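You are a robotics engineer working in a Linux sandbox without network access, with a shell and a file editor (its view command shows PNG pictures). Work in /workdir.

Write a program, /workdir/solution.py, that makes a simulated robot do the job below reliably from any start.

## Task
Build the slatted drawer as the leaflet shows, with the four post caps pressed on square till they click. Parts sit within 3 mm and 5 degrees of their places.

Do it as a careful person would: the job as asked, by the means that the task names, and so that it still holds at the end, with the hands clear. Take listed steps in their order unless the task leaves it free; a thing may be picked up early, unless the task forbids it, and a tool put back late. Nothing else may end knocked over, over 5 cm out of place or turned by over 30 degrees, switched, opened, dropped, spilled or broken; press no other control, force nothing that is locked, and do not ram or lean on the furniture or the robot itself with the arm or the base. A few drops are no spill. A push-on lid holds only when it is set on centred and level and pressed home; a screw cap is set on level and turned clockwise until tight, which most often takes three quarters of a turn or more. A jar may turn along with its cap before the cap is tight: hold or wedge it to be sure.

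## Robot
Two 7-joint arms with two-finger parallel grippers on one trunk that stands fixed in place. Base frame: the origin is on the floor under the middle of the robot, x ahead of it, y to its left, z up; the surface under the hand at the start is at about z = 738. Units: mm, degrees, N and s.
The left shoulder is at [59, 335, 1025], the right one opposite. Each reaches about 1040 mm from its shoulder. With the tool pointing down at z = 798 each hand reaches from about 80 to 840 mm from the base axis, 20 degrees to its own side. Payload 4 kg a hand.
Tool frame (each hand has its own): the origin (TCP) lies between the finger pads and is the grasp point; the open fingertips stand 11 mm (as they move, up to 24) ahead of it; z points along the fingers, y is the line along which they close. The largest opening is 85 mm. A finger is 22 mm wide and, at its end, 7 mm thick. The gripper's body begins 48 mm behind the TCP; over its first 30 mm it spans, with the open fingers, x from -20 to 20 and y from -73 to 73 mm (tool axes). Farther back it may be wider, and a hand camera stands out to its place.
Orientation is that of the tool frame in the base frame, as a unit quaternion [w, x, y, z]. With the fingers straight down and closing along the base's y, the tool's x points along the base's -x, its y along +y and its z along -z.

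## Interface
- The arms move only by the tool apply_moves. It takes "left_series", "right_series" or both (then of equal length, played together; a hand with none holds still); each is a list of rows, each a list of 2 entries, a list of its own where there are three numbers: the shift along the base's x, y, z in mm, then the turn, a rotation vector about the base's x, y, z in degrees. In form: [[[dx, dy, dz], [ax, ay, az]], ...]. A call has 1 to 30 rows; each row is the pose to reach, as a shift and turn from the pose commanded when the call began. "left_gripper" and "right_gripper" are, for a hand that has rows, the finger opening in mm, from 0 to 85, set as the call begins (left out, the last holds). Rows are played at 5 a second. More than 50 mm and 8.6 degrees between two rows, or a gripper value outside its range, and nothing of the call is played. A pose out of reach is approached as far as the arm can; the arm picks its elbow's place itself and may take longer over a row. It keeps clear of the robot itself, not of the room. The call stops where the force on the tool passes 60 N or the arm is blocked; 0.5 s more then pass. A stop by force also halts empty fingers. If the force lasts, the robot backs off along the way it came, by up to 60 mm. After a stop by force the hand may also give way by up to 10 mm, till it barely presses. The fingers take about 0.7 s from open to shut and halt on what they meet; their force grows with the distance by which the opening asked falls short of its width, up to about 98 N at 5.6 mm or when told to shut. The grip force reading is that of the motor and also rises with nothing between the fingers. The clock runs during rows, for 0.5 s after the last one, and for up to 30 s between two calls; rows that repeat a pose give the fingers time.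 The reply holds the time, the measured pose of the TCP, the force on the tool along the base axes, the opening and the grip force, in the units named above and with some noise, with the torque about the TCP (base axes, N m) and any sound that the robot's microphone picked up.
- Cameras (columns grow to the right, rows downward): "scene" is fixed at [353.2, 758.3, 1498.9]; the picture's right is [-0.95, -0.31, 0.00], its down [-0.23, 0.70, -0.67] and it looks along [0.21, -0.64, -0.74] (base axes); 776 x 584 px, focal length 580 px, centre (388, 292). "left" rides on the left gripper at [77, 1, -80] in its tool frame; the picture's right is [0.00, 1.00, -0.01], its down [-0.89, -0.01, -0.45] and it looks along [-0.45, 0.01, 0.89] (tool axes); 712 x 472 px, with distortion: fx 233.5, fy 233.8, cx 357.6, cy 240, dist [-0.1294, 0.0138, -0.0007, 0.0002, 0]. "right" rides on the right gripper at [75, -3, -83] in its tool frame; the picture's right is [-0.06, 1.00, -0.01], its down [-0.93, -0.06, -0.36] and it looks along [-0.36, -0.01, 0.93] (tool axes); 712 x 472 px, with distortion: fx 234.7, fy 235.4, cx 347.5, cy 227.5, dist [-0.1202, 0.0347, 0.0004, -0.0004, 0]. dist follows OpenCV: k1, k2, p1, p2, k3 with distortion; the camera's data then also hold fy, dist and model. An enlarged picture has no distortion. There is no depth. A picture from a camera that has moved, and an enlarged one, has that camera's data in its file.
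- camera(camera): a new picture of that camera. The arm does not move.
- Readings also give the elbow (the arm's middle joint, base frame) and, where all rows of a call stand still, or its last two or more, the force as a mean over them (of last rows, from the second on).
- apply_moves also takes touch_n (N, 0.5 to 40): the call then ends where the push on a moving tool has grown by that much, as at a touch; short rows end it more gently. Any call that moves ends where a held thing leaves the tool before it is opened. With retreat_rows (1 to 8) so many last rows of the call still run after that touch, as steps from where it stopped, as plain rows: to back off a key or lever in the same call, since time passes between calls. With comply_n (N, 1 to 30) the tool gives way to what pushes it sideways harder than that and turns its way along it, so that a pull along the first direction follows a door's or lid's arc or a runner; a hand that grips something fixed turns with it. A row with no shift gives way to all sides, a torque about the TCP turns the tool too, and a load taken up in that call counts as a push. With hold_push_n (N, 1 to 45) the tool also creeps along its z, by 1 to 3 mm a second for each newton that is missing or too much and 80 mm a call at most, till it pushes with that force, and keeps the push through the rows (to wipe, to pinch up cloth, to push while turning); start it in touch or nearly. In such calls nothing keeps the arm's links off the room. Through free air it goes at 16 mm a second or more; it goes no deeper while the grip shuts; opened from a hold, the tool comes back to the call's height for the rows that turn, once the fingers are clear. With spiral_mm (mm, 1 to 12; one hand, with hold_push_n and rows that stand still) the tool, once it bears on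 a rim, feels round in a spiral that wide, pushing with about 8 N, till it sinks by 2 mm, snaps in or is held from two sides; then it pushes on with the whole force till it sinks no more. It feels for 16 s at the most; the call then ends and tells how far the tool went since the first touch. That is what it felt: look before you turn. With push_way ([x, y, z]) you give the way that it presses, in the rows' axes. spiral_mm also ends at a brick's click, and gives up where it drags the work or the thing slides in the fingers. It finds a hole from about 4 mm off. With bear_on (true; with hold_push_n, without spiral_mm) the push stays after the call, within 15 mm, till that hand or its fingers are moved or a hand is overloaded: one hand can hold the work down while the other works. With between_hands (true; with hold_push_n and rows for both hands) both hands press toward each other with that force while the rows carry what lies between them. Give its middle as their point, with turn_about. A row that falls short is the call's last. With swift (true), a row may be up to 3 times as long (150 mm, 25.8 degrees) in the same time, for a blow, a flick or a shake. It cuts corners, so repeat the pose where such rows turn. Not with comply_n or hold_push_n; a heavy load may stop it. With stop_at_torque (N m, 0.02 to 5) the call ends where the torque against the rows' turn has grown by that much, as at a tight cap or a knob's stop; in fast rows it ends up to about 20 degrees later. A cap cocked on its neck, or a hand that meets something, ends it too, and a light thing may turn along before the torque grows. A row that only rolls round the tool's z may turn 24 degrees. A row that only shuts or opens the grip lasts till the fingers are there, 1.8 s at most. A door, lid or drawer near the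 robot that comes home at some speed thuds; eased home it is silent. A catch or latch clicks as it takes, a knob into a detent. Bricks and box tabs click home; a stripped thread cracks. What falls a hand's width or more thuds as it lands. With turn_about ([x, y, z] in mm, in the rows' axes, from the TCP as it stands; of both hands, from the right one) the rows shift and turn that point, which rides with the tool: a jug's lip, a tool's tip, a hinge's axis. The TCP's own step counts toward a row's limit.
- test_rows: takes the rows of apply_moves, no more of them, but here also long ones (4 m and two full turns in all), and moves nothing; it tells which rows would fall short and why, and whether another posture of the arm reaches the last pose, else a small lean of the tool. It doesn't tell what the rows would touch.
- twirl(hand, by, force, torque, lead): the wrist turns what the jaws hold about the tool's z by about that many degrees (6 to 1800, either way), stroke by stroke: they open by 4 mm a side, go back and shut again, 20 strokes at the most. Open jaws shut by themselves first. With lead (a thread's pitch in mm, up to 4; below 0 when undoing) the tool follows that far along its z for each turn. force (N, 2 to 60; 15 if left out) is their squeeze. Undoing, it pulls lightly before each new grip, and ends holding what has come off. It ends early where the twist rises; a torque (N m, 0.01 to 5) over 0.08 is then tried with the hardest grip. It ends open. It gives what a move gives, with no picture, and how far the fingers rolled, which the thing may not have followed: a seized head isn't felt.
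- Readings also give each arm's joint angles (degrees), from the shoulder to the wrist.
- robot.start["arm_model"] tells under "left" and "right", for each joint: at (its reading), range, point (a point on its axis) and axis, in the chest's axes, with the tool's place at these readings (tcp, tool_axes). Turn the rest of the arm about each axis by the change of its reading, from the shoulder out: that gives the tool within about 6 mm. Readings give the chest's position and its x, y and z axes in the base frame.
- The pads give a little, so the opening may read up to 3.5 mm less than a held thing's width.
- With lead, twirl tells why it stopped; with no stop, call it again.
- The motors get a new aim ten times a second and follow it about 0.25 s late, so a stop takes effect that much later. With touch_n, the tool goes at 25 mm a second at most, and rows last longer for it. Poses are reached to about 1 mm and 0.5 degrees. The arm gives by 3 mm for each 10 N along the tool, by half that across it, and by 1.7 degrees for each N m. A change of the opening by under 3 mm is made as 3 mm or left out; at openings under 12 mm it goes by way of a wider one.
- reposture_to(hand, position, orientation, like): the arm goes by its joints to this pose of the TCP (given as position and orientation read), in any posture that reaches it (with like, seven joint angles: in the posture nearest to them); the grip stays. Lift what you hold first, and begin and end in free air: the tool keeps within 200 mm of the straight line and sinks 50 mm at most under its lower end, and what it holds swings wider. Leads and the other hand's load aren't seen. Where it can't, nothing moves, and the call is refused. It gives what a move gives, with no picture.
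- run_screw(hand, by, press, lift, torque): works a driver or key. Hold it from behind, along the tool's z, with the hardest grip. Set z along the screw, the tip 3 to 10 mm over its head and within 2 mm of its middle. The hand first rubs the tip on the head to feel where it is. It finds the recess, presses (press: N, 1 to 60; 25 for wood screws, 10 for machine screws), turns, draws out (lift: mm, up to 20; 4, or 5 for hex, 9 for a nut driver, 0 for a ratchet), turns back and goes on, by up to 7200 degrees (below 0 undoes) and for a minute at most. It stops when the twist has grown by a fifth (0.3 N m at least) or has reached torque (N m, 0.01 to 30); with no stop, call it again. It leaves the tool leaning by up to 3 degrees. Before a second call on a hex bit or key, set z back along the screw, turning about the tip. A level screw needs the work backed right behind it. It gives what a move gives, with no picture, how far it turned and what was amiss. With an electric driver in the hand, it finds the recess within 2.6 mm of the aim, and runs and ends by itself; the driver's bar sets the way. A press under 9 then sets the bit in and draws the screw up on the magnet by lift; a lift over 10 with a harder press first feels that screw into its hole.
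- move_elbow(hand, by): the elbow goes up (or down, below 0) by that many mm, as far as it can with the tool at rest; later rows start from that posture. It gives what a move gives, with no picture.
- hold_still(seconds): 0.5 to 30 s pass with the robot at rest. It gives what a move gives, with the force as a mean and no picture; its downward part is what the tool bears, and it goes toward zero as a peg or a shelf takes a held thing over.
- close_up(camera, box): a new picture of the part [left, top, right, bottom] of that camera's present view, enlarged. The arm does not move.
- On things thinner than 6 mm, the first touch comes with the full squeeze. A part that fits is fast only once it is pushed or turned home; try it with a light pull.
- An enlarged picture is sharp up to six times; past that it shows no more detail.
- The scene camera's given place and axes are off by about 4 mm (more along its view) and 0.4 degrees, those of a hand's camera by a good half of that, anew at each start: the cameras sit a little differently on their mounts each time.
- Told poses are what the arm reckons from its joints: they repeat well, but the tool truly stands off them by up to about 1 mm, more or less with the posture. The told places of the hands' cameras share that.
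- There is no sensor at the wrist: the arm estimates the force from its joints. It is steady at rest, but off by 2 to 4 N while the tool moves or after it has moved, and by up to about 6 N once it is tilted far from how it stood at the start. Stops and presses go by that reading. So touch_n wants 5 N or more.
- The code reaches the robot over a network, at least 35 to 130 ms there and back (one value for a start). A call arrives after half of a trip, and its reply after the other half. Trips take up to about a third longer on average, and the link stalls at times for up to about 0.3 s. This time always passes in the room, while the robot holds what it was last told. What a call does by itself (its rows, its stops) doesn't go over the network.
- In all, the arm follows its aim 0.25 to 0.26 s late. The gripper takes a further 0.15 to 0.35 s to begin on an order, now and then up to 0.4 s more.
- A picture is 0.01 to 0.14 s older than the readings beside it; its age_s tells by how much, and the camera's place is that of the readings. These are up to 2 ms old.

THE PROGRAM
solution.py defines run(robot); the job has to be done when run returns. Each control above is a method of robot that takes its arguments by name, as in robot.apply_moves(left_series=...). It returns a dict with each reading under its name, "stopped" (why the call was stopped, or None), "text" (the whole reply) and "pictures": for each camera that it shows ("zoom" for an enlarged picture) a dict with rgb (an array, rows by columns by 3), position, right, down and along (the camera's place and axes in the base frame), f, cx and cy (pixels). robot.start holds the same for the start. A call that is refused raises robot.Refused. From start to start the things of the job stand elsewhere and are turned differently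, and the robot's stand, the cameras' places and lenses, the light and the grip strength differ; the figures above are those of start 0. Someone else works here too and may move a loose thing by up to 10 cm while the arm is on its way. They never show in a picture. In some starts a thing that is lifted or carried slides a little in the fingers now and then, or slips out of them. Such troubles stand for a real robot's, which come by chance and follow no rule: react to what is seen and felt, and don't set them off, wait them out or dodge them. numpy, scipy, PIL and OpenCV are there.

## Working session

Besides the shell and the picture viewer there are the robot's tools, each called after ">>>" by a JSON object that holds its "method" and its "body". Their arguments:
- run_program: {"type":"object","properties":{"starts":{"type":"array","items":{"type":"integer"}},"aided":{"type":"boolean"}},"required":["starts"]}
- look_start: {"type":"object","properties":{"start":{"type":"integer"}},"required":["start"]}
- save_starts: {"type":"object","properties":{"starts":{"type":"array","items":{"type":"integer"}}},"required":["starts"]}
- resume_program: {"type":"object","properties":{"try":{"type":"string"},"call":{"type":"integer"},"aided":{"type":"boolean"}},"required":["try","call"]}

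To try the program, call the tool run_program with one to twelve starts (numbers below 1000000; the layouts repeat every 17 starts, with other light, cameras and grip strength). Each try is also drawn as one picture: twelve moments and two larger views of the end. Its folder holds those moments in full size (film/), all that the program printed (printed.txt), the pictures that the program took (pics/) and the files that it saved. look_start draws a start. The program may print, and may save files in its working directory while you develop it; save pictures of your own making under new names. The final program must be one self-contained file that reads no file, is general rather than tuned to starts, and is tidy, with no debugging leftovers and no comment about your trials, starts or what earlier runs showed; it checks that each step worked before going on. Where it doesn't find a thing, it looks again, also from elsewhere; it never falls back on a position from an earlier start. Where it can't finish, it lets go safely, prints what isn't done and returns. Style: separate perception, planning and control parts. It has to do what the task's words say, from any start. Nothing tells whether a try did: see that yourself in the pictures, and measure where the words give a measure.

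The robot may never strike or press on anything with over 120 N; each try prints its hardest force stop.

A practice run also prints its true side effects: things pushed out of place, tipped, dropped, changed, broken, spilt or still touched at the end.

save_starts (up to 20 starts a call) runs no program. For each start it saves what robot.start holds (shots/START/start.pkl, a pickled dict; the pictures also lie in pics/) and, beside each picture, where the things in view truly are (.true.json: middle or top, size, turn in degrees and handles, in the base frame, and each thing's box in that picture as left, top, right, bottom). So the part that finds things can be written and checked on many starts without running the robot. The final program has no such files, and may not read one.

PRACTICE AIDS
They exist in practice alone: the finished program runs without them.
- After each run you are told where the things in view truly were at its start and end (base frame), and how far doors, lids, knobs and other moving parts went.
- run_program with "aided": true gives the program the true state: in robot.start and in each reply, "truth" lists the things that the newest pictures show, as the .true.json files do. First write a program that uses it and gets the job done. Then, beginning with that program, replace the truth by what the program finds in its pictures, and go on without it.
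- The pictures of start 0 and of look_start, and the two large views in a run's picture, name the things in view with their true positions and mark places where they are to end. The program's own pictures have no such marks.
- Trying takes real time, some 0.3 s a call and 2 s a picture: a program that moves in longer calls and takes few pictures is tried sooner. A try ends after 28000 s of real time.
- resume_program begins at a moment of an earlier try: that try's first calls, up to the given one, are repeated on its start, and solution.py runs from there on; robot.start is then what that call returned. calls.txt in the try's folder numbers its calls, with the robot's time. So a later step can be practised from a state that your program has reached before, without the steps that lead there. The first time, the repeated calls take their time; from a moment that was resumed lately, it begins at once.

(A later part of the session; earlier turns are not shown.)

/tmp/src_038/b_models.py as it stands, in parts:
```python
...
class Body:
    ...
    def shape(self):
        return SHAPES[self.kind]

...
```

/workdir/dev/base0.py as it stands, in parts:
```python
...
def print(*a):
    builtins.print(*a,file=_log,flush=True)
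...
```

>>> {"method": "run_program", "body": {"starts": [1031,1032,1033,1034,1035,1036,1037,1038,1039,1040]}}

```text
start 1031: the program ran to its end; ended at 853 s after 436 calls; force stops 0; side effects: none; picture: runs/057_start1031/film.png
truly, at the start (base frame, mm): drawer bottom middle [535.0, 277.0, 757.0], turned 4.0 degrees; corner post middle [704.0, 62.0, 810.0], turned -116.0 degrees; corner post middle [682.0, 7.0, 810.0], turned 69.0 degrees; corner post middle [660.0, -47.0, 810.0], turned -22.0 degrees; corner post middle [638.0, -101.0, 810.0], turned 68.0 degrees; long slat middle [287.0, 513.0, 782.0], turned 88.0 degrees; long slat middle [321.0, 511.0, 782.0], turned 88.0 degrees; long slat middle [356.0, 510.0, 782.0], turned 88.0 degrees; long slat middle [390.0, 509.0, 782.0], turned 88.0 degrees; short slat middle [534.0, 452.0, 782.0], turned 106.0 degrees; short slat middle [567.0, 462.0, 782.0], turned 106.0 degrees; short slat middle [600.0, 471.0, 782.0], turned 106.0 degrees; short slat middle [633.0, 480.0, 782.0], turned 106.0 degrees; divider middle [665.0, 490.0, 807.0], turned 106.0 degrees; post cap middle [360.0, 83.0, 755.0], turned 159.0 degrees; post cap middle [415.0, -148.0, 755.0], turned 89.0 degrees
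truly, at the end (base frame, mm): drawer bottom middle [535.0, 277.0, 757.0], turned 3.0 degrees; corner post middle [647.0, 354.0, 808.0], turned -177.0 degrees; corner post middle [655.0, 213.0, 808.0], turned 93.0 degrees; corner post middle [416.0, 341.0, 808.0], turned -86.0 degrees; corner post middle [423.0, 200.0, 808.0], turned 3.0 degrees; long slat middle [539.0, 207.0, 834.0], turned 3.0 degrees; long slat middle [532.0, 348.0, 834.0], turned 3.0 degrees; long slat middle [539.0, 207.0, 788.0], turned 3.0 degrees; long slat middle [532.0, 348.0, 788.0], turned 3.0 degrees; short slat middle [420.0, 271.0, 788.0], turned 93.0 degrees; short slat middle [651.0, 284.0, 788.0], turned 93.0 degrees; short slat middle [651.0, 283.0, 834.0], turned 93.0 degrees; short slat middle [420.0, 271.0, 834.0], turned 93.0 degrees; divider middle [536.0, 277.0, 797.0], turned 93.0 degrees; post cap middle [423.0, 200.0, 864.0], turned -177.0 degrees; post cap middle [655.0, 213.0, 864.0], turned 94.0 degrees
The drawer is built, and all four caps have clicked.

start 1032: the program ran to its end; ended at 1085 s after 543 calls; force stops 0; side effects: none; picture: runs/057_start1032/film.png
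truly, at the start (base frame, mm): drawer bottom middle [448.0, 116.0, 750.0], turned -5.0 degrees; corner post middle [532.0, -189.0, 801.0], turned -10.0 degrees; corner post middle [522.0, -245.0, 801.0], turned -100.0 degrees; corner post middle [512.0, -300.0, 801.0], turned -104.0 degrees; corner post middle [502.0, -355.0, 801.0], turned 84.0 degrees; long slat middle [426.0, 353.0, 774.0], turned 115.0 degrees; long slat middle [455.0, 367.0, 774.0], turned 115.0 degrees; long slat middle [485.0, 381.0, 774.0], turned 115.0 degrees; long slat middle [515.0, 395.0, 774.0], turned 115.0 degrees; short slat middle [613.0, 349.0, 774.0], turned 105.0 degrees; short slat middle [645.0, 357.0, 774.0], turned 105.0 degrees; short slat middle [677.0, 366.0, 774.0], turned 105.0 degrees; short slat middle [708.0, 374.0, 774.0], turned 105.0 degrees; divider middle [740.0, 383.0, 799.0], turned 105.0 degrees; post cap middle [512.0, -436.0, 748.0], turned -17.0 degrees; post cap middle [403.0, -69.0, 748.0], turned -146.0 degrees
truly, at the end (base frame, mm): drawer bottom middle [449.0, 117.0, 750.0], turned -4.0 degrees; corner post middle [566.0, 176.0, 800.0], turned 176.0 degrees; corner post middle [343.0, 194.0, 800.0], turned -94.0 degrees; corner post middle [332.0, 58.0, 800.0], turned -4.0 degrees; corner post middle [556.0, 41.0, 800.0], turned 85.0 degrees; long slat middle [455.0, 185.0, 824.0], turned 175.0 degrees; long slat middle [455.0, 185.0, 780.0], turned 175.0 degrees; long slat middle [444.0, 49.0, 780.0], turned 176.0 degrees; long slat middle [444.0, 49.0, 824.0], turned 176.0 degrees; short slat middle [561.0, 109.0, 780.0], turned -94.0 degrees; short slat middle [338.0, 126.0, 780.0], turned -95.0 degrees; short slat middle [337.0, 126.0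, 824.0], turned -94.0 degrees; short slat middle [561.0, 108.0, 824.0], turned -94.0 degrees; divider middle [449.0, 117.0, 789.0], turned -95.0 degrees; post cap middle [343.0, 194.0, 853.0], turned -95.0 degrees; post cap middle [332.0, 58.0, 853.0], turned -4.0 degrees
The drawer is built, and all four caps have clicked.

start 1033: the program ran to its end; ended at 912 s after 446 calls; force stops 0; side effects: none; picture: runs/057_start1033/film.png
truly, at the start (base frame, mm): drawer bottom middle [593.0, -23.0, 758.0], turned 71.0 degrees; corner post middle [566.0, -225.0, 809.0], turned -27.0 degrees; corner post middle [544.0, -276.0, 809.0], turned 160.0 degrees; corner post middle [522.0, -326.0, 809.0], turned -19.0 degrees; corner post middle [500.0, -377.0, 809.0], turned 155.0 degrees; long slat middle [507.0, 300.0, 782.0], turned 78.0 degrees; long slat middle [539.0, 293.0, 782.0], turned -101.0 degrees; long slat middle [570.0, 287.0, 782.0], turned 78.0 degrees; long slat middle [602.0, 280.0, 782.0], turned 78.0 degrees; short slat middle [732.0, 251.0, 782.0], turned -101.0 degrees; short slat middle [764.0, 245.0, 782.0], turned 79.0 degrees; short slat middle [795.0, 239.0, 782.0], turned 79.0 degrees; short slat middle [827.0, 232.0, 782.0], turned 79.0 degrees; divider middle [859.0, 226.0, 806.0], turned 79.0 degrees; post cap middle [658.0, -217.0, 756.0], turned -154.0 degrees; post cap middle [487.0, -449.0, 756.0], turned -122.0 degrees
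truly, at the end (base frame, mm): drawer bottom middle [597.0, -24.0, 758.0], turned 71.0 degrees; corner post middle [497.0, -105.0, 807.0], turned -19.0 degrees; corner post middle [623.0, -149.0, 807.0], turned 70.0 degrees; corner post middle [570.0, 101.0, 807.0], turned -110.0 degrees; corner post middle [696.0, 57.0, 807.0], turned 161.0 degrees; long slat middle [660.0, -46.0, 788.0], turned 71.0 degrees; long slat middle [660.0, -46.0, 831.0], turned -109.0 degrees; long slat middle [534.0, -2.0, 788.0], turned 71.0 degrees; long slat middle [534.0, -2.0, 831.0], turned 71.0 degrees; short slat middle [633.0, 79.0, 788.0], turned 161.0 degrees; short slat middle [560.0, -127.0, 788.0], turned -19.0 degrees; short slat middle [561.0, -127.0, 831.0], turned -19.0 degrees; short slat middle [633.0, 79.0, 831.0], turned -19.0 degrees; divider middle [596.0, -24.0, 796.0], turned 161.0 degrees; post cap middle [623.0, -149.0, 859.0], turned -109.0 degrees; post cap middle [497.0, -105.0, 859.0], turned -19.0 degrees
The drawer is built, and all four caps have clicked.

start 1034: the program ran to its end; ended at 879 s after 429 calls; force stops 0; side effects: none; picture: runs/057_start1034/film.png
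truly, at the start (base frame, mm): drawer bottom middle [553.0, 96.0, 740.0], turned -108.0 degrees; corner post middle [598.0, -159.0, 789.0], turned 137.0 degrees; corner post middle [566.0, -202.0, 789.0], turned -127.0 degrees; corner post middle [533.0, -246.0, 789.0], turned 141.0 degrees; corner post middle [501.0, -289.0, 789.0], turned -37.0 degrees; long slat middle [347.0, 337.0, 763.0], turned 104.0 degrees; long slat middle [378.0, 345.0, 763.0], turned 104.0 degrees; long slat middle [408.0, 353.0, 763.0], turned 104.0 degrees; long slat middle [439.0, 360.0, 763.0], turned 104.0 degrees; short slat middle [543.0, 326.0, 763.0], turned -80.0 degrees; short slat middle [574.0, 331.0, 763.0], turned 100.0 degrees; short slat middle [605.0, 336.0, 763.0], turned -80.0 degrees; short slat middle [636.0, 341.0, 763.0], turned 100.0 degrees; divider middle [670.0, 330.0, 787.0], turned 101.0 degrees; post cap middle [388.0, 154.0, 738.0], turned -131.0 degrees; post cap middle [416.0, -326.0, 738.0], turned 125.0 degrees
truly, at the end (base frame, mm): drawer bottom middle [554.0, 96.0, 740.0], turned -109.0 degrees; corner post middle [650.0, 177.0, 787.0], turned 162.0 degrees; corner post middle [527.0, 218.0, 787.0], turned -109.0 degrees; corner post middle [582.0, -26.0, 787.0], turned 71.0 degrees; corner post middle [458.0, 16.0, 787.0], turned -19.0 degrees; long slat middle [616.0, 75.0, 811.0], turned 71.0 degrees; long slat middle [493.0, 118.0, 811.0], turned 71.0 degrees; long slat middle [616.0, 75.0, 769.0], turned 71.0 degrees; long slat middle [493.0, 117.0, 769.0], turned 71.0 degrees; short slat middle [589.0, 197.0, 769.0], turned -19.0 degrees; short slat middle [520.0, -5.0, 769.0], turned 161.0 degrees; short slat middle [521.0, -5.0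, 811.0], turned -19.0 degrees; short slat middle [589.0, 197.0, 811.0], turned 161.0 degrees; divider middle [554.0, 96.0, 777.0], turned 161.0 degrees; post cap middle [458.0, 16.0, 839.0], turned 71.0 degrees; post cap middle [582.0, -26.0, 839.0], turned 71.0 degrees
The drawer is built, and all four caps have clicked.

start 1035: the program ran to its end; ended at 938 s after 464 calls; force stops 0; side effects: none; picture: runs/057_start1035/film.png
truly, at the start (base frame, mm): drawer bottom middle [595.0, -92.0, 745.0], turned -2.0 degrees; corner post middle [555.0, -307.0, 801.0], turned -93.0 degrees; corner post middle [552.0, -369.0, 801.0], turned -93.0 degrees; corner post middle [549.0, -430.0, 801.0], turned -3.0 degrees; corner post middle [546.0, -491.0, 801.0], turned 89.0 degrees; long slat middle [504.0, 215.0, 772.0], turned 66.0 degrees; long slat middle [537.0, 201.0, 772.0], turned 66.0 degrees; long slat middle [570.0, 187.0, 772.0], turned 66.0 degrees; long slat middle [603.0, 172.0, 772.0], turned 66.0 degrees; short slat middle [645.0, 106.0, 772.0], turned 82.0 degrees; short slat middle [680.0, 101.0, 772.0], turned 82.0 degrees; short slat middle [716.0, 96.0, 772.0], turned 82.0 degrees; short slat middle [751.0, 91.0, 772.0], turned 82.0 degrees; divider middle [787.0, 85.0, 799.0], turned 82.0 degrees; post cap middle [736.0, -411.0, 743.0], turned -163.0 degrees; post cap middle [543.0, -573.0, 743.0], turned 56.0 degrees
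truly, at the end (base frame, mm): drawer bottom middle [597.0, -90.0, 745.0], turned -2.0 degrees; corner post middle [722.0, -21.0, 799.0], turned 178.0 degrees; corner post middle [715.0, -169.0, 799.0], turned 88.0 degrees; corner post middle [472.0, -159.0, 799.0], turned -1.0 degrees; corner post middle [479.0, -11.0, 799.0], turned -92.0 degrees; long slat middle [594.0, -164.0, 778.0], turned -2.0 degrees; long slat middle [600.0, -16.0, 778.0], turned 178.0 degrees; long slat middle [601.0, -16.0, 826.0], turned 178.0 degrees; long slat middle [594.0, -164.0, 826.0], turned 178.0 degrees; short slat middle [719.0, -96.0, 778.0], turned 88.0 degrees; short slat middle [475.0, -85.0, 778.0], turned 87.0 degrees; short slat middle [718.0, -95.0, 826.0], turned 88.0 degrees; short slat middle [475.0, -86.0, 826.0], turned 87.0 degrees; divider middle [597.0, -90.0, 788.0], turned 88.0 degrees; post cap middle [479.0, -11.0, 858.0], turned -2.0 degrees; post cap middle [722.0, -21.0, 858.0], turned -3.0 degrees
The drawer is built, and all four caps have clicked.

start 1036: the program ran to its end; ended at 860 s after 426 calls; force stops 0; side effects: none; picture: runs/057_start1036/film.png
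truly, at the start (base frame, mm): drawer bottom middle [526.0, 36.0, 752.0], turned -95.0 degrees; corner post middle [545.0, -175.0, 808.0], turned -14.0 degrees; corner post middle [527.0, -234.0, 808.0], turned -112.0 degrees; corner post middle [510.0, -293.0, 808.0], turned -112.0 degrees; corner post middle [492.0, -352.0, 808.0], turned 159.0 degrees; long slat middle [409.0, 344.0, 779.0], turned 86.0 degrees; long slat middle [445.0, 342.0, 779.0], turned 86.0 degrees; long slat middle [481.0, 340.0, 779.0], turned 86.0 degrees; long slat middle [517.0, 338.0, 779.0], turned 86.0 degrees; short slat middle [570.0, 287.0, 779.0], turned 83.0 degrees; short slat middle [605.0, 283.0, 779.0], turned 83.0 degrees; short slat middle [641.0, 278.0, 779.0], turned 83.0 degrees; short slat middle [677.0, 274.0, 779.0], turned 83.0 degrees; divider middle [712.0, 270.0, 806.0], turned 83.0 degrees; post cap middle [328.0, -95.0, 750.0], turned -98.0 degrees; post cap middle [322.0, 26.0, 750.0], turned 57.0 degrees
truly, at the end (base frame, mm): drawer bottom middle [527.0, 36.0, 752.0], turned -95.0 degrees; corner post middle [612.0, 150.0, 806.0], turned 175.0 degrees; corner post middle [464.0, 164.0, 806.0], turned -95.0 degrees; corner post middle [442.0, -79.0, 806.0], turned -5.0 degrees; corner post middle [590.0, -92.0, 806.0], turned 85.0 degrees; long slat middle [454.0, 43.0, 833.0], turned 85.0 degrees; long slat middle [602.0, 29.0, 833.0], turned 85.0 degrees; long slat middle [454.0, 43.0, 785.0], turned 85.0 degrees; long slat middle [601.0, 29.0, 785.0], turned 85.0 degrees; short slat middle [538.0, 157.0, 785.0], turned 175.0 degrees; short slat middle [516.0, -86.0, 785.0], turned 175.0 degrees; short slat middle [516.0, -86.0, 833.0], turned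 175.0 degrees; short slat middle [539.0, 157.0, 833.0], turned 175.0 degrees; divider middle [527.0, 36.0, 795.0], turned 175.0 degrees; post cap middle [442.0, -79.0, 865.0], turned -95.0 degrees; post cap middle [590.0, -92.0, 865.0], turned 85.0 degrees
The drawer is built, and all four caps have clicked.

start 1037: the program ran to its end; ended at 875 s after 442 calls; force stops 0; side effects: none; picture: runs/057_start1037/film.png
truly, at the start (base frame, mm): drawer bottom middle [531.0, 40.0, 747.0], turned -85.0 degrees; corner post middle [680.0, -174.0, 798.0], turned 140.0 degrees; corner post middle [645.0, -216.0, 798.0], turned 44.0 degrees; corner post middle [610.0, -258.0, 798.0], turned -40.0 degrees; corner post middle [575.0, -300.0, 798.0], turned -42.0 degrees; long slat middle [432.0, 406.0, 771.0], turned 74.0 degrees; long slat middle [463.0, 397.0, 771.0], turned 74.0 degrees; long slat middle [494.0, 389.0, 771.0], turned 74.0 degrees; long slat middle [525.0, 380.0, 771.0], turned 74.0 degrees; short slat middle [694.0, 316.0, 771.0], turned 71.0 degrees; short slat middle [725.0, 305.0, 771.0], turned 71.0 degrees; short slat middle [755.0, 294.0, 771.0], turned 71.0 degrees; short slat middle [785.0, 284.0, 771.0], turned 71.0 degrees; divider middle [816.0, 273.0, 795.0], turned 71.0 degrees; post cap middle [564.0, -158.0, 745.0], turned -4.0 degrees; post cap middle [326.0, -105.0, 745.0], turned 94.0 degrees
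truly, at the end (base frame, mm): drawer bottom middle [531.0, 41.0, 747.0], turned -84.0 degrees; corner post middle [587.0, 156.0, 796.0], turned -174.0 degrees; corner post middle [608.0, -62.0, 796.0], turned 96.0 degrees; corner post middle [476.0, -74.0, 796.0], turned 6.0 degrees; corner post middle [454.0, 143.0, 796.0], turned -84.0 degrees; long slat middle [597.0, 47.0, 820.0], turned -85.0 degrees; long slat middle [465.0, 34.0, 777.0], turned -84.0 degrees; long slat middle [597.0, 47.0, 777.0], turned -85.0 degrees; long slat middle [464.0, 34.0, 820.0], turned -84.0 degrees; short slat middle [542.0, -68.0, 777.0], turned 6.0 degrees; short slat middle [520.0, 149.0, 777.0], turned -175.0 degrees; short slat middle [542.0, -68.0, 820.0], turned -175.0 degrees; short slat middle [520.0, 150.0, 820.0], turned -174.0 degrees; divider middle [531.0, 41.0, 785.0], turned -174.0 degrees; post cap middle [608.0, -62.0, 848.0], turned -174.0 degrees; post cap middle [587.0, 156.0, 848.0], turned 6.0 degrees
The drawer is built, and all four caps have clicked.

start 1038: the program ran to its end; ended at 846 s after 421 calls; force stops 0; side effects: none; picture: runs/057_start1038/film.png
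truly, at the start (base frame, mm): drawer bottom middle [581.0, 166.0, 746.0], turned -70.0 degrees; corner post middle [488.0, 8.0, 796.0], turned 11.0 degrees; corner post middle [498.0, -46.0, 796.0], turned -165.0 degrees; corner post middle [508.0, -99.0, 796.0], turned 6.0 degrees; corner post middle [518.0, -153.0, 796.0], turned 104.0 degrees; long slat middle [382.0, 415.0, 769.0], turned 104.0 degrees; long slat middle [413.0, 423.0, 769.0], turned 104.0 degrees; long slat middle [444.0, 431.0, 769.0], turned 104.0 degrees; long slat middle [475.0, 439.0, 769.0], turned -76.0 degrees; short slat middle [598.0, 427.0, 769.0], turned 96.0 degrees; short slat middle [630.0, 430.0, 769.0], turned 96.0 degrees; short slat middle [661.0, 433.0, 769.0], turned 96.0 degrees; short slat middle [693.0, 437.0, 769.0], turned 96.0 degrees; divider middle [726.0, 426.0, 793.0], turned 96.0 degrees; post cap middle [423.0, 184.0, 744.0], turned -98.0 degrees; post cap middle [607.0, -162.0, 744.0], turned 22.0 degrees
truly, at the end (base frame, mm): drawer bottom middle [581.0, 166.0, 746.0], turned -71.0 degrees; corner post middle [555.0, 42.0, 794.0], turned 19.0 degrees; corner post middle [483.0, 246.0, 794.0], turned -70.0 degrees; corner post middle [679.0, 85.0, 794.0], turned 109.0 degrees; corner post middle [607.0, 289.0, 794.0], turned -161.0 degrees; long slat middle [643.0, 187.0, 817.0], turned 109.0 degrees; long slat middle [519.0, 144.0, 817.0], turned 109.0 degrees; long slat middle [643.0, 187.0, 775.0], turned 109.0 degrees; long slat middle [519.0, 143.0, 775.0], turned -71.0 degrees; short slat middle [545.0, 268.0, 775.0], turned -161.0 degrees; short slat middle [617.0, 63.0, 775.0], turned -161.0 degrees; short slat middle [545.0, 268.0, 817.0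], turned -161.0 degrees; short slat middle [618.0, 64.0, 817.0], turned -161.0 degrees; divider middle [580.0, 165.0, 784.0], turned -161.0 degrees; post cap middle [483.0, 246.0, 846.0], turned -70.0 degrees; post cap middle [555.0, 42.0, 846.0], turned 19.0 degrees
The drawer is built, and all four caps have clicked.

start 1039: the program ran to its end; ended at 897 s after 442 calls; force stops 0; side effects: none; picture: runs/057_start1039/film.png
truly, at the start (base frame, mm): drawer bottom middle [443.0, 229.0, 745.0], turned -73.0 degrees; corner post middle [592.0, 51.0, 802.0], turned 178.0 degrees; corner post middle [594.0, -11.0, 802.0], turned 6.0 degrees; corner post middle [597.0, -73.0, 802.0], turned 2.0 degrees; corner post middle [599.0, -135.0, 802.0], turned 92.0 degrees; long slat middle [313.0, 510.0, 772.0], turned 89.0 degrees; long slat middle [350.0, 510.0, 772.0], turned 89.0 degrees; long slat middle [386.0, 509.0, 772.0], turned 89.0 degrees; long slat middle [422.0, 509.0, 772.0], turned 89.0 degrees; short slat middle [542.0, 537.0, 772.0], turned -47.0 degrees; short slat middle [568.0, 562.0, 772.0], turned 134.0 degrees; short slat middle [594.0, 588.0, 772.0], turned 134.0 degrees; short slat middle [621.0, 613.0, 772.0], turned 134.0 degrees; divider middle [647.0, 638.0, 799.0], turned 134.0 degrees; post cap middle [660.0, 174.0, 742.0], turned 105.0 degrees; post cap middle [747.0, -44.0, 742.0], turned -153.0 degrees
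truly, at the end (base frame, mm): drawer bottom middle [444.0, 231.0, 745.0], turned -72.0 degrees; corner post middle [553.0, 136.0, 800.0], turned 108.0 degrees; corner post middle [479.0, 371.0, 800.0], turned -162.0 degrees; corner post middle [336.0, 326.0, 800.0], turned -73.0 degrees; corner post middle [410.0, 91.0, 800.0], turned 18.0 degrees; long slat middle [517.0, 253.0, 827.0], turned -73.0 degrees; long slat middle [373.0, 208.0, 827.0], turned -73.0 degrees; long slat middle [516.0, 254.0, 778.0], turned -73.0 degrees; long slat middle [373.0, 208.0, 778.0], turned -73.0 degrees; short slat middle [482.0, 114.0, 778.0], turned 18.0 degrees; short slat middle [408.0, 349.0, 778.0], turned -163.0 degrees; short slat middle [482.0, 113.0, 827.0], turned -162.0 degrees; short slat middle [407.0, 349.0, 827.0], turned -162.0 degrees; divider middle [444.0, 231.0, 788.0], turned -162.0 degrees; post cap middle [553.0, 136.0, 859.0], turned -163.0 degrees; post cap middle [336.0, 326.0, 859.0], turned -73.0 degrees
The drawer is built, and all four caps have clicked.

start 1040: the program ran to its end; ended at 951 s after 474 calls; force stops 0; side effects: none; picture: runs/057_start1040/film.png
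truly, at the start (base frame, mm): drawer bottom middle [597.0, 38.0, 756.0], turned 5.0 degrees; corner post middle [621.0, -107.0, 810.0], turned 10.0 degrees; corner post middle [626.0, -166.0, 810.0], turned -86.0 degrees; corner post middle [630.0, -224.0, 810.0], turned -171.0 degrees; corner post middle [635.0, -283.0, 810.0], turned 8.0 degrees; long slat middle [414.0, 276.0, 782.0], turned 95.0 degrees; long slat middle [449.0, 279.0, 782.0], turned 95.0 degrees; long slat middle [483.0, 281.0, 782.0], turned 95.0 degrees; long slat middle [517.0, 284.0, 782.0], turned 95.0 degrees; short slat middle [587.0, 333.0, 782.0], turned 89.0 degrees; short slat middle [622.0, 332.0, 782.0], turned 88.0 degrees; short slat middle [656.0, 331.0, 782.0], turned 88.0 degrees; short slat middle [690.0, 329.0, 782.0], turned 88.0 degrees; divider middle [725.0, 328.0, 807.0], turned 88.0 degrees; post cap middle [515.0, -159.0, 754.0], turned 58.0 degrees; post cap middle [769.0, -247.0, 754.0], turned 49.0 degrees
truly, at the end (base frame, mm): drawer bottom middle [593.0, 36.0, 756.0], turned 4.0 degrees; corner post middle [715.0, -25.0, 808.0], turned 95.0 degrees; corner post middle [703.0, 116.0, 808.0], turned -176.0 degrees; corner post middle [482.0, -44.0, 808.0], turned 4.0 degrees; corner post middle [471.0, 98.0, 808.0], turned -86.0 degrees; long slat middle [599.0, -35.0, 833.0], turned 5.0 degrees; long slat middle [588.0, 107.0, 788.0], turned 4.0 degrees; long slat middle [587.0, 107.0, 833.0], turned 5.0 degrees; long slat middle [599.0, -35.0, 788.0], turned 5.0 degrees; short slat middle [709.0, 45.0, 788.0], turned 95.0 degrees; short slat middle [476.0, 27.0, 788.0], turned 94.0 degrees; short slat middle [476.0, 27.0, 833.0], turned 95.0 degrees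; short slat middle [709.0, 45.0, 833.0], turned 94.0 degrees; divider middle [593.0, 36.0, 797.0], turned 94.0 degrees; post cap middle [703.0, 116.0, 864.0], turned 94.0 degrees; post cap middle [715.0, -25.0, 864.0], turned 4.0 degrees
The drawer is built, and all four caps have clicked.
```

```bash
cd /workdir; python3 - <<'E'
import glob
from PIL import Image
for d in ['runs/056_start1021','runs/057_start1032']:
    for f in sorted(glob.glob(d+'/film/*'))[-1:]+[d+'/film.png']+sorted(glob.glob(d+'/pics/*.png'))[-8:]:
        print(f,Image.open(f).size)
E
tail -14 runs/057_start1032/calls.txt | cut -c1-220; for d in runs/056_* runs/057_*; do echo $d $(grep -ci thud $d/calls.txt) $(grep -ci click $d/calls.txt) $(cmp $d/solution.py solution.py); done
```

```text
runs/056_start1021/film/11_913s.png (640, 400)
runs/056_start1021/film.png (1280, 1000)
runs/056_start1021/pics/476_zoom.png (712, 475)
runs/056_start1021/pics/478_zoom.png (712, 475)
runs/056_start1021/pics/480_zoom.png (712, 475)
runs/056_start1021/pics/482_zoom.png (712, 475)
runs/056_start1021/pics/486_zoom.png (712, 475)
runs/056_start1021/pics/488_zoom.png (712, 475)
runs/056_start1021/pics/490_zoom.png (712, 475)
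runs/056_start1021/pics/492_zoom.png (712, 475)
runs/057_start1032/film/11_1085s.png (640, 400)
runs/057_start1032/film.png (1280, 1000)
runs/057_start1032/pics/578_zoom.png (712, 475)
runs/057_start1032/pics/580_zoom.png (712, 475)
runs/057_start1032/pics/582_zoom.png (712, 475)
runs/057_start1032/pics/584_zoom.png (712, 475)
runs/057_start1032/pics/587_zoom.png (712, 475)
runs/057_start1032/pics/589_zoom.png (712, 475)
runs/057_start1032/pics/591_zoom.png (712, 475)
runs/057_start1032/pics/593_zoom.png (712, 475)
530 1050.2 s apply_moves
531 1050.3 s close_up
532 1055.0 s apply_moves
533 1055.1 s close_up
534 1061.1 s apply_moves
535 1065.6 s apply_moves
536 1065.7 s close_up
537 1068.3 s apply_moves
538 1068.4 s close_up
539 1072.1 s apply_moves
540 1072.2 s close_up
541 1076.8 s apply_moves
542 1077.0 s close_up
543 1084.5 s apply_moves
runs/056_start1021 0 0
runs/056_start1022 0 0
runs/056_start1023 0 0
runs/056_start1024 0 0
runs/056_start1025 0 0
runs/056_start1026 0 0
runs/056_start1027 0 0
runs/056_start1028 0 0
runs/056_start1029 0 0
runs/056_start1030 0 0
runs/057_start1031 0 0
runs/057_start1032 0 0
runs/057_start1033 0 0
runs/057_start1034 0 0
runs/057_start1035 0 0
runs/057_start1036 0 0
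runs/057_start1037 0 0
runs/057_start1038 0 0
runs/057_start1039 0 0
runs/057_start1040 0 0
```

View /workdir/runs/057_start1032/film.png

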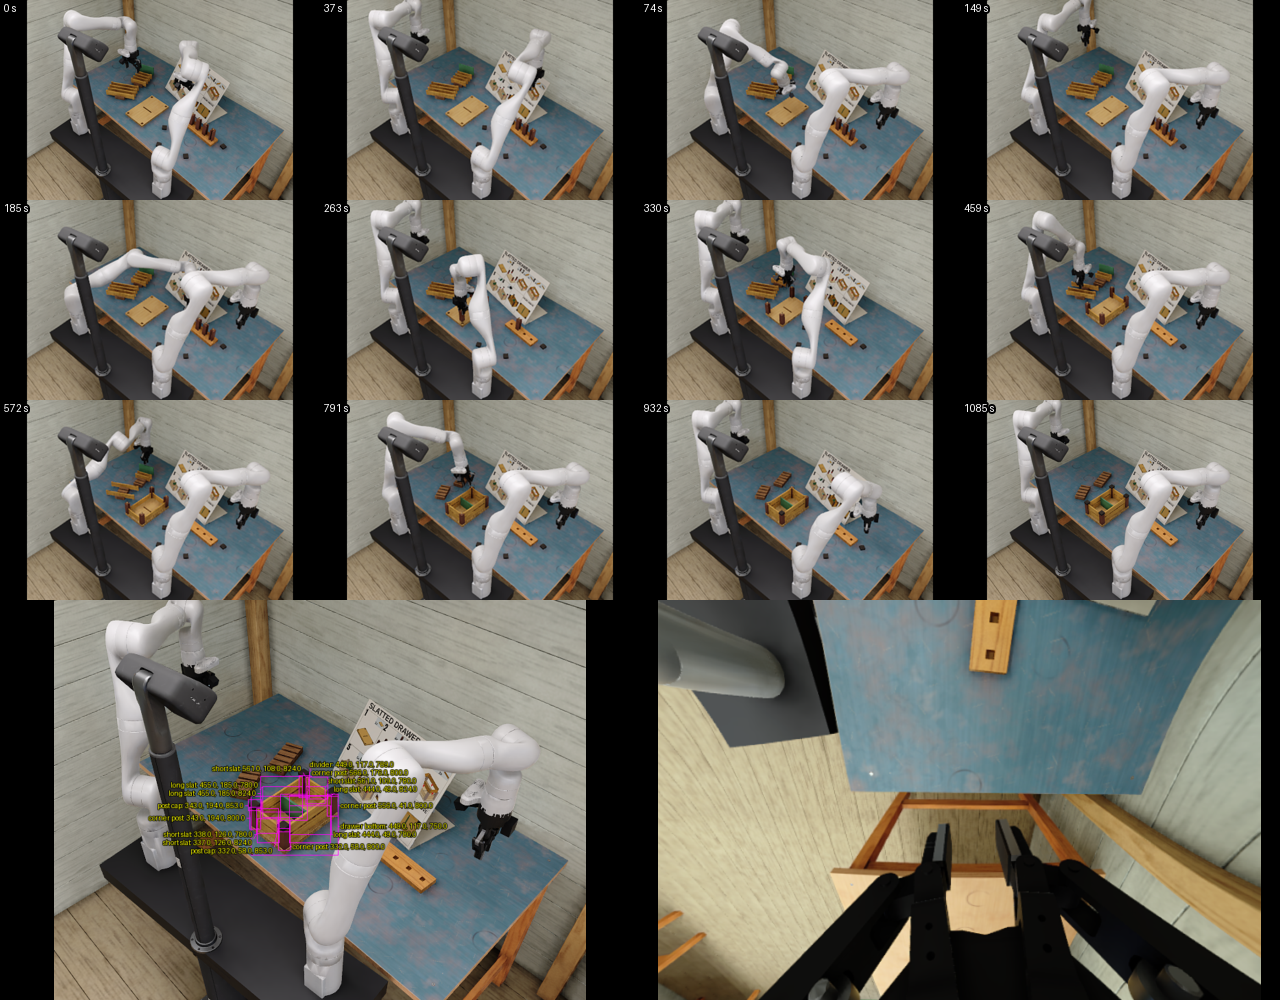

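```bash
cd /workdir; cat > dev/endm.py <<'E'
import glob,sys,json,numpy as np,cv2
from PIL import Image
def mont(ims,nc,w,out):
    h=int(w*ims[0].shape[0]/ims[0].shape[1]);ims=[cv2.resize(i,(w,h),interpolation=cv2.INTER_AREA) for i in ims]
    while len(ims)%nc: ims.append(ims[0]*0)
    Image.fromarray(np.vstack([np.hstack(ims[i:i+nc]) for i in range(0,len(ims),nc)])).save(out,quality=92)
for b in ['056','057']:
    ims=[]
    for d in sorted(glob.glob(f'runs/{b}_*')):
        fs=sorted(glob.glob(d+'/pics/*_zoom.png'))
        for f in [fs[-4],fs[-1]]:
            im=np.array(Image.open(f).convert('RGB'));im=(255*(im/255)**.75).astype('u1')
            cv2.putText(im,d[-4:],(8,34),0,1.1,(255,255,0),2);ims.append(im)
    mont(ims,4,480,f'dev/end{b}.jpg')
E
python3 dev/endm.py
```

```text
(no output)
```

View /workdir/dev/end057.jpg

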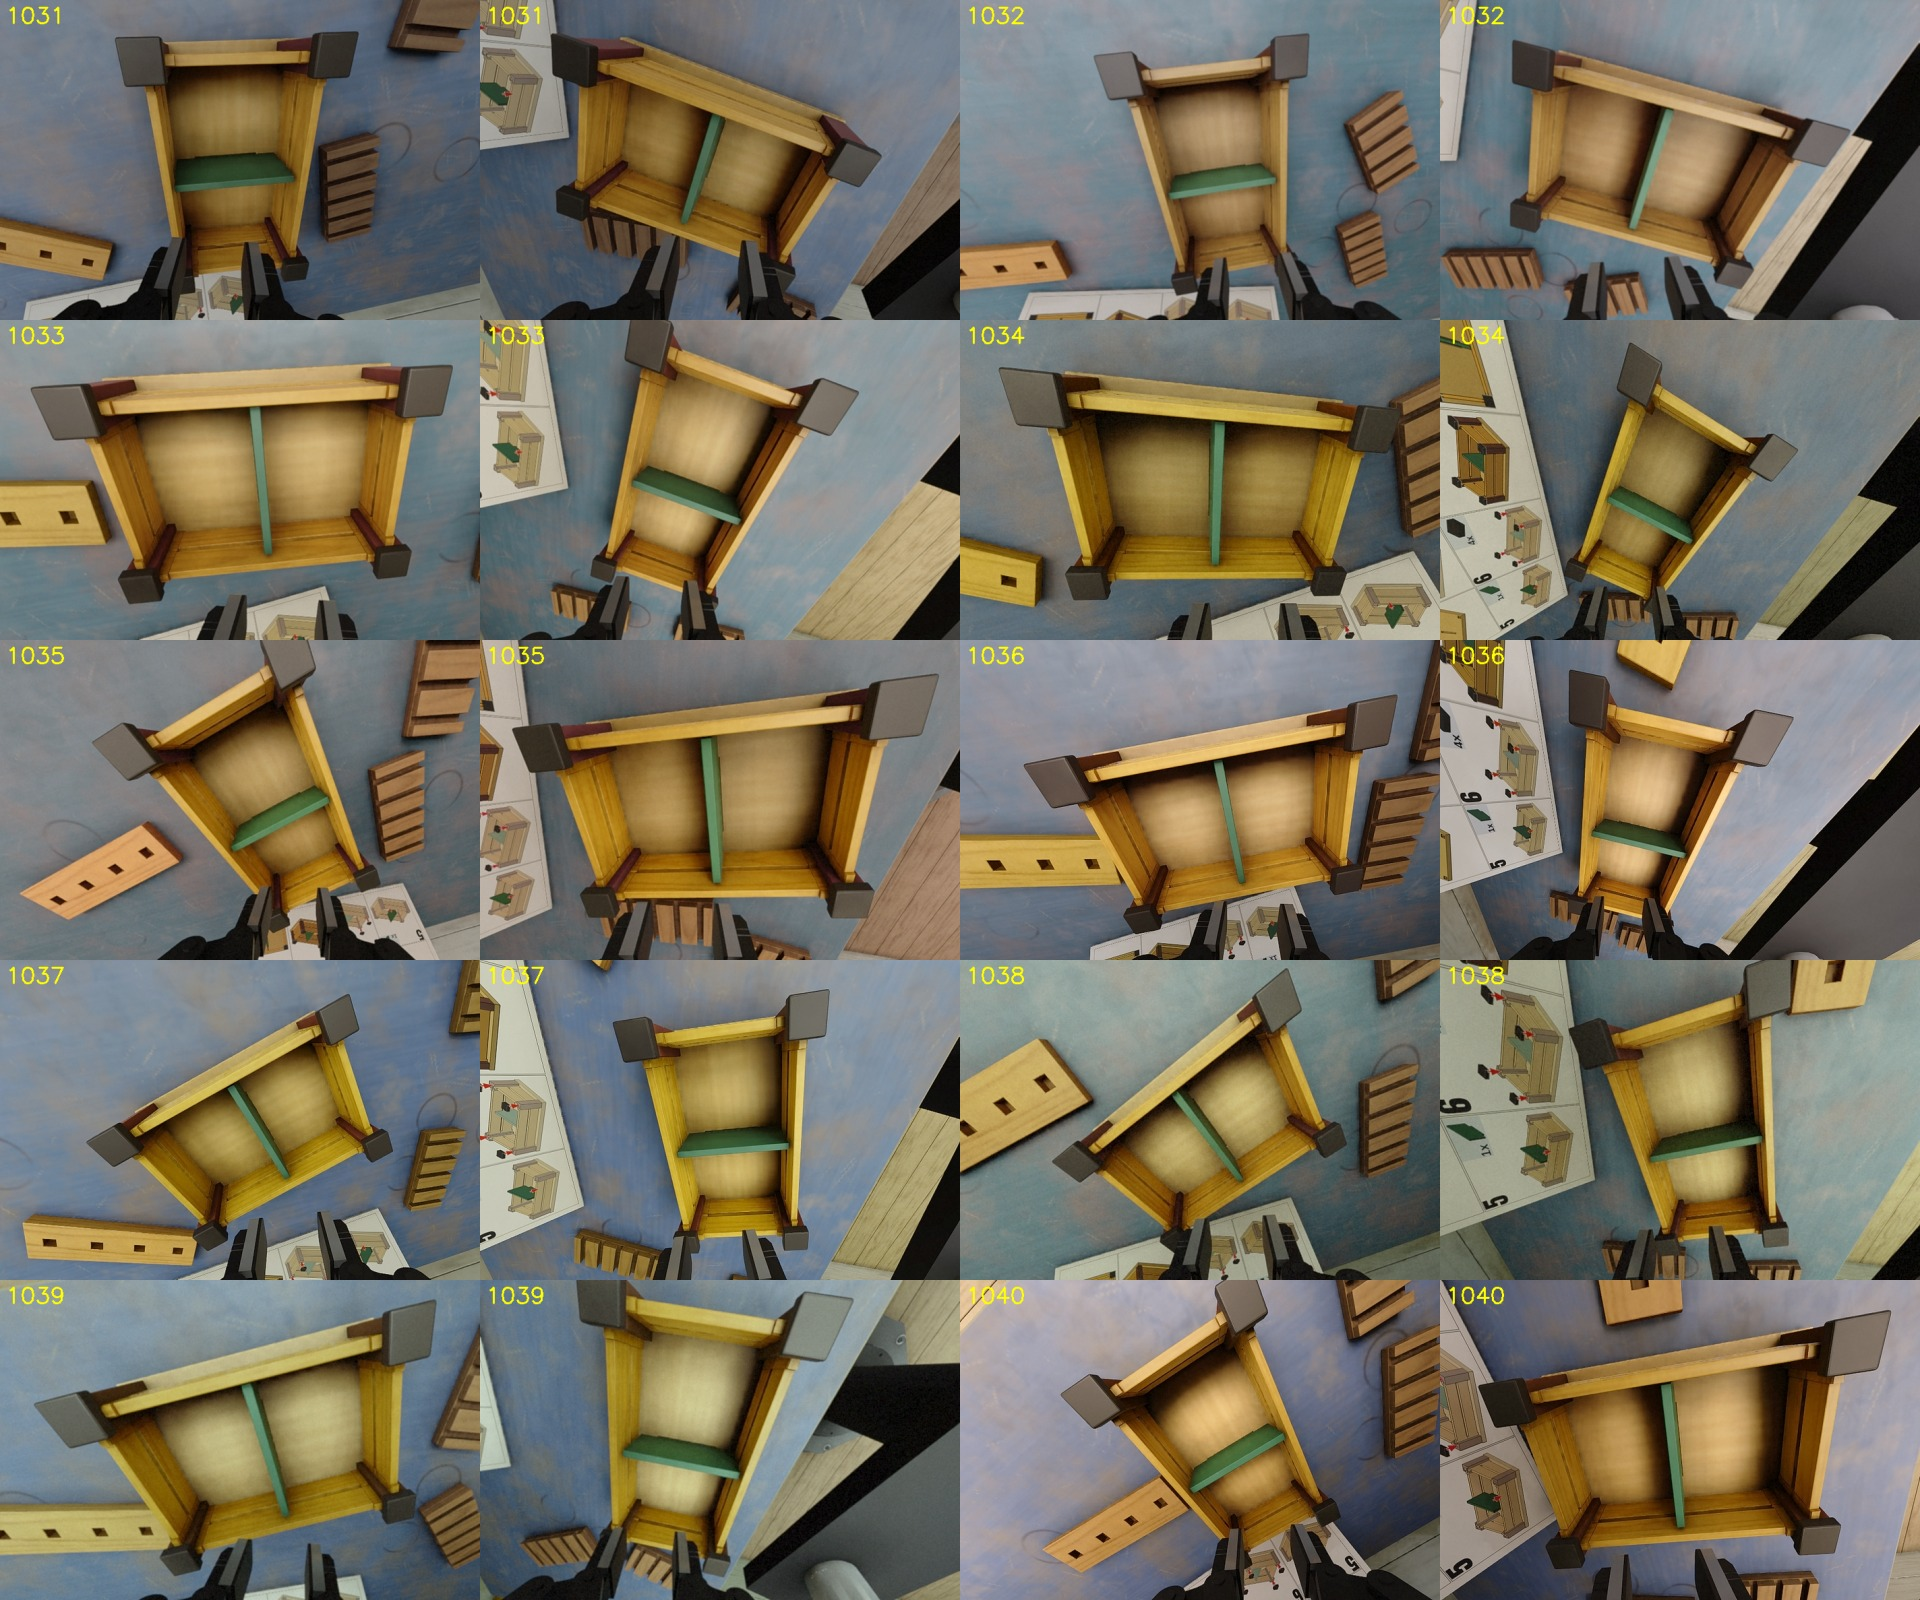

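View /workdir/dev/end056.jpg

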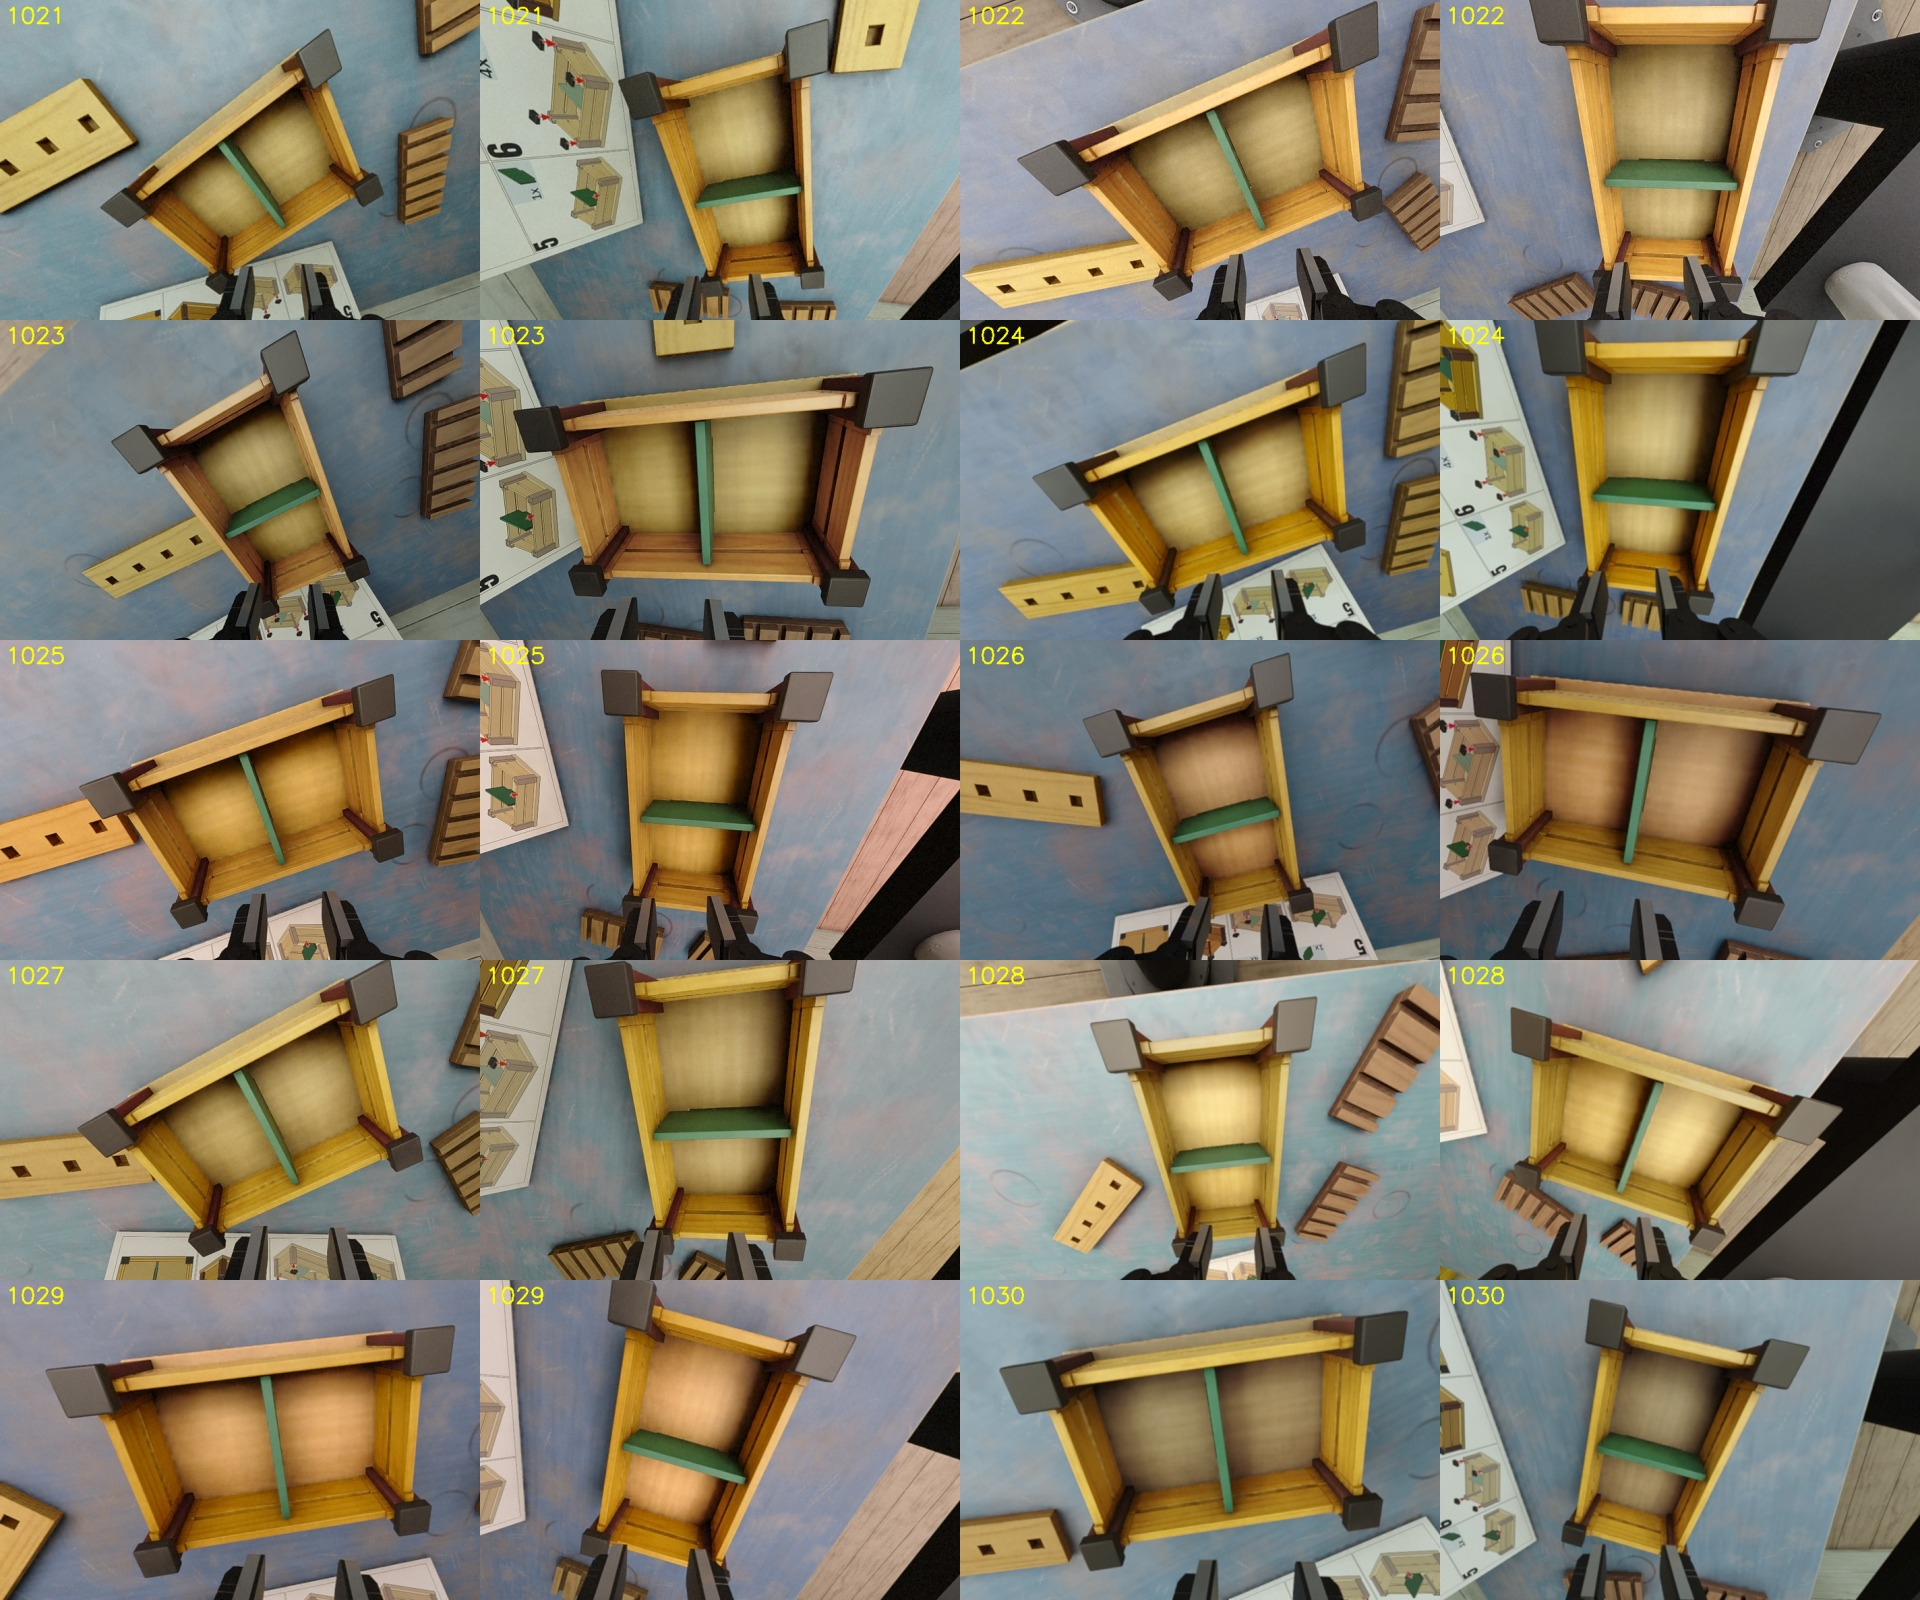

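```bash
cd /workdir; ls runs/057_start1032/pics | sed -n 1,12p; cat runs/057_start1032/pics/593_zoom.json; echo; for d in runs/056_* runs/057_*; do echo $d $(ls $d/pics/*.png | wc -l) $(awk '{print $4}' $d/calls.txt | sort | uniq -c | tr '\n' ' ') $(ls $d/pics/*.png | sed 's/.*_//' | sort | uniq -c| tr '\n' ' '); done; awk 'NF>4' runs/057_start1032/calls.txt | head -20 | cut -c1-200
```

```text
000_left.json
000_left.png
000_right.json
000_right.png
000_scene.json
000_scene.png
005_zoom.json
005_zoom.png
007_zoom.json
007_zoom.png
010_zoom.json
010_zoom.png
{"position": [459.1, 33.6, 1070.3], "right": [-0.9781, -0.1502, -0.1443], "down": [-0.2029, 0.843, 0.4981], "along": [0.0469, 0.5165, -0.855], "f": 379.7, "cx": 258.2, "cy": 331.6, "age_s": 0.106}
runs/056_start1021 140 306 apply_moves 137 close_up 1 left.png 1 right.png 1 scene.png 137 zoom.png
runs/056_start1022 136 300 apply_moves 133 close_up 4 reposture_to 1 left.png 1 right.png 1 scene.png 133 zoom.png
runs/056_start1023 136 288 apply_moves 133 close_up 1 reposture_to 1 left.png 1 right.png 1 scene.png 133 zoom.png
runs/056_start1024 139 312 apply_moves 136 close_up 2 reposture_to 1 left.png 1 right.png 1 scene.png 136 zoom.png
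runs/056_start1025 138 294 apply_moves 135 close_up 1 reposture_to 1 left.png 1 right.png 1 scene.png 135 zoom.png
runs/056_start1026 144 310 apply_moves 141 close_up 1 left.png 1 right.png 1 scene.png 141 zoom.png
runs/056_start1027 136 293 apply_moves 133 close_up 1 reposture_to 1 left.png 1 right.png 1 scene.png 133 zoom.png
runs/056_start1028 138 283 apply_moves 135 close_up 3 reposture_to 1 left.png 1 right.png 1 scene.png 135 zoom.png
runs/056_start1029 139 311 apply_moves 136 close_up 1 reposture_to 1 left.png 1 right.png 1 scene.png 136 zoom.png
runs/056_start1030 157 316 apply_moves 154 close_up 1 left.png 1 right.png 1 scene.png 154 zoom.png
runs/057_start1031 136 299 apply_moves 133 close_up 4 reposture_to 1 left.png 1 right.png 1 scene.png 133 zoom.png
runs/057_start1032 176 369 apply_moves 173 close_up 1 reposture_to 1 left.png 1 right.png 1 scene.png 173 zoom.png
runs/057_start1033 140 307 apply_moves 137 close_up 2 reposture_to 1 left.png 1 right.png 1 scene.png 137 zoom.png
runs/057_start1034 136 294 apply_moves 133 close_up 2 reposture_to 1 left.png 1 right.png 1 scene.png 133 zoom.png
runs/057_start1035 144 323 apply_moves 141 close_up 1 left.png 1 right.png 1 scene.png 141 zoom.png
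runs/057_start1036 136 293 apply_moves 133 close_up 1 left.png 1 right.png 1 scene.png 133 zoom.png
runs/057_start1037 140 305 apply_moves 137 close_up 1 left.png 1 right.png 1 scene.png 137 zoom.png
runs/057_start1038 136 288 apply_moves 133 close_up 1 left.png 1 right.png 1 scene.png 133 zoom.png
runs/057_start1039 136 305 apply_moves 133 close_up 4 reposture_to 1 left.png 1 right.png 1 scene.png 133 zoom.png
runs/057_start1040 146 330 apply_moves 143 close_up 1 reposture_to 1 left.png 1 right.png 1 scene.png 143 zoom.png
```

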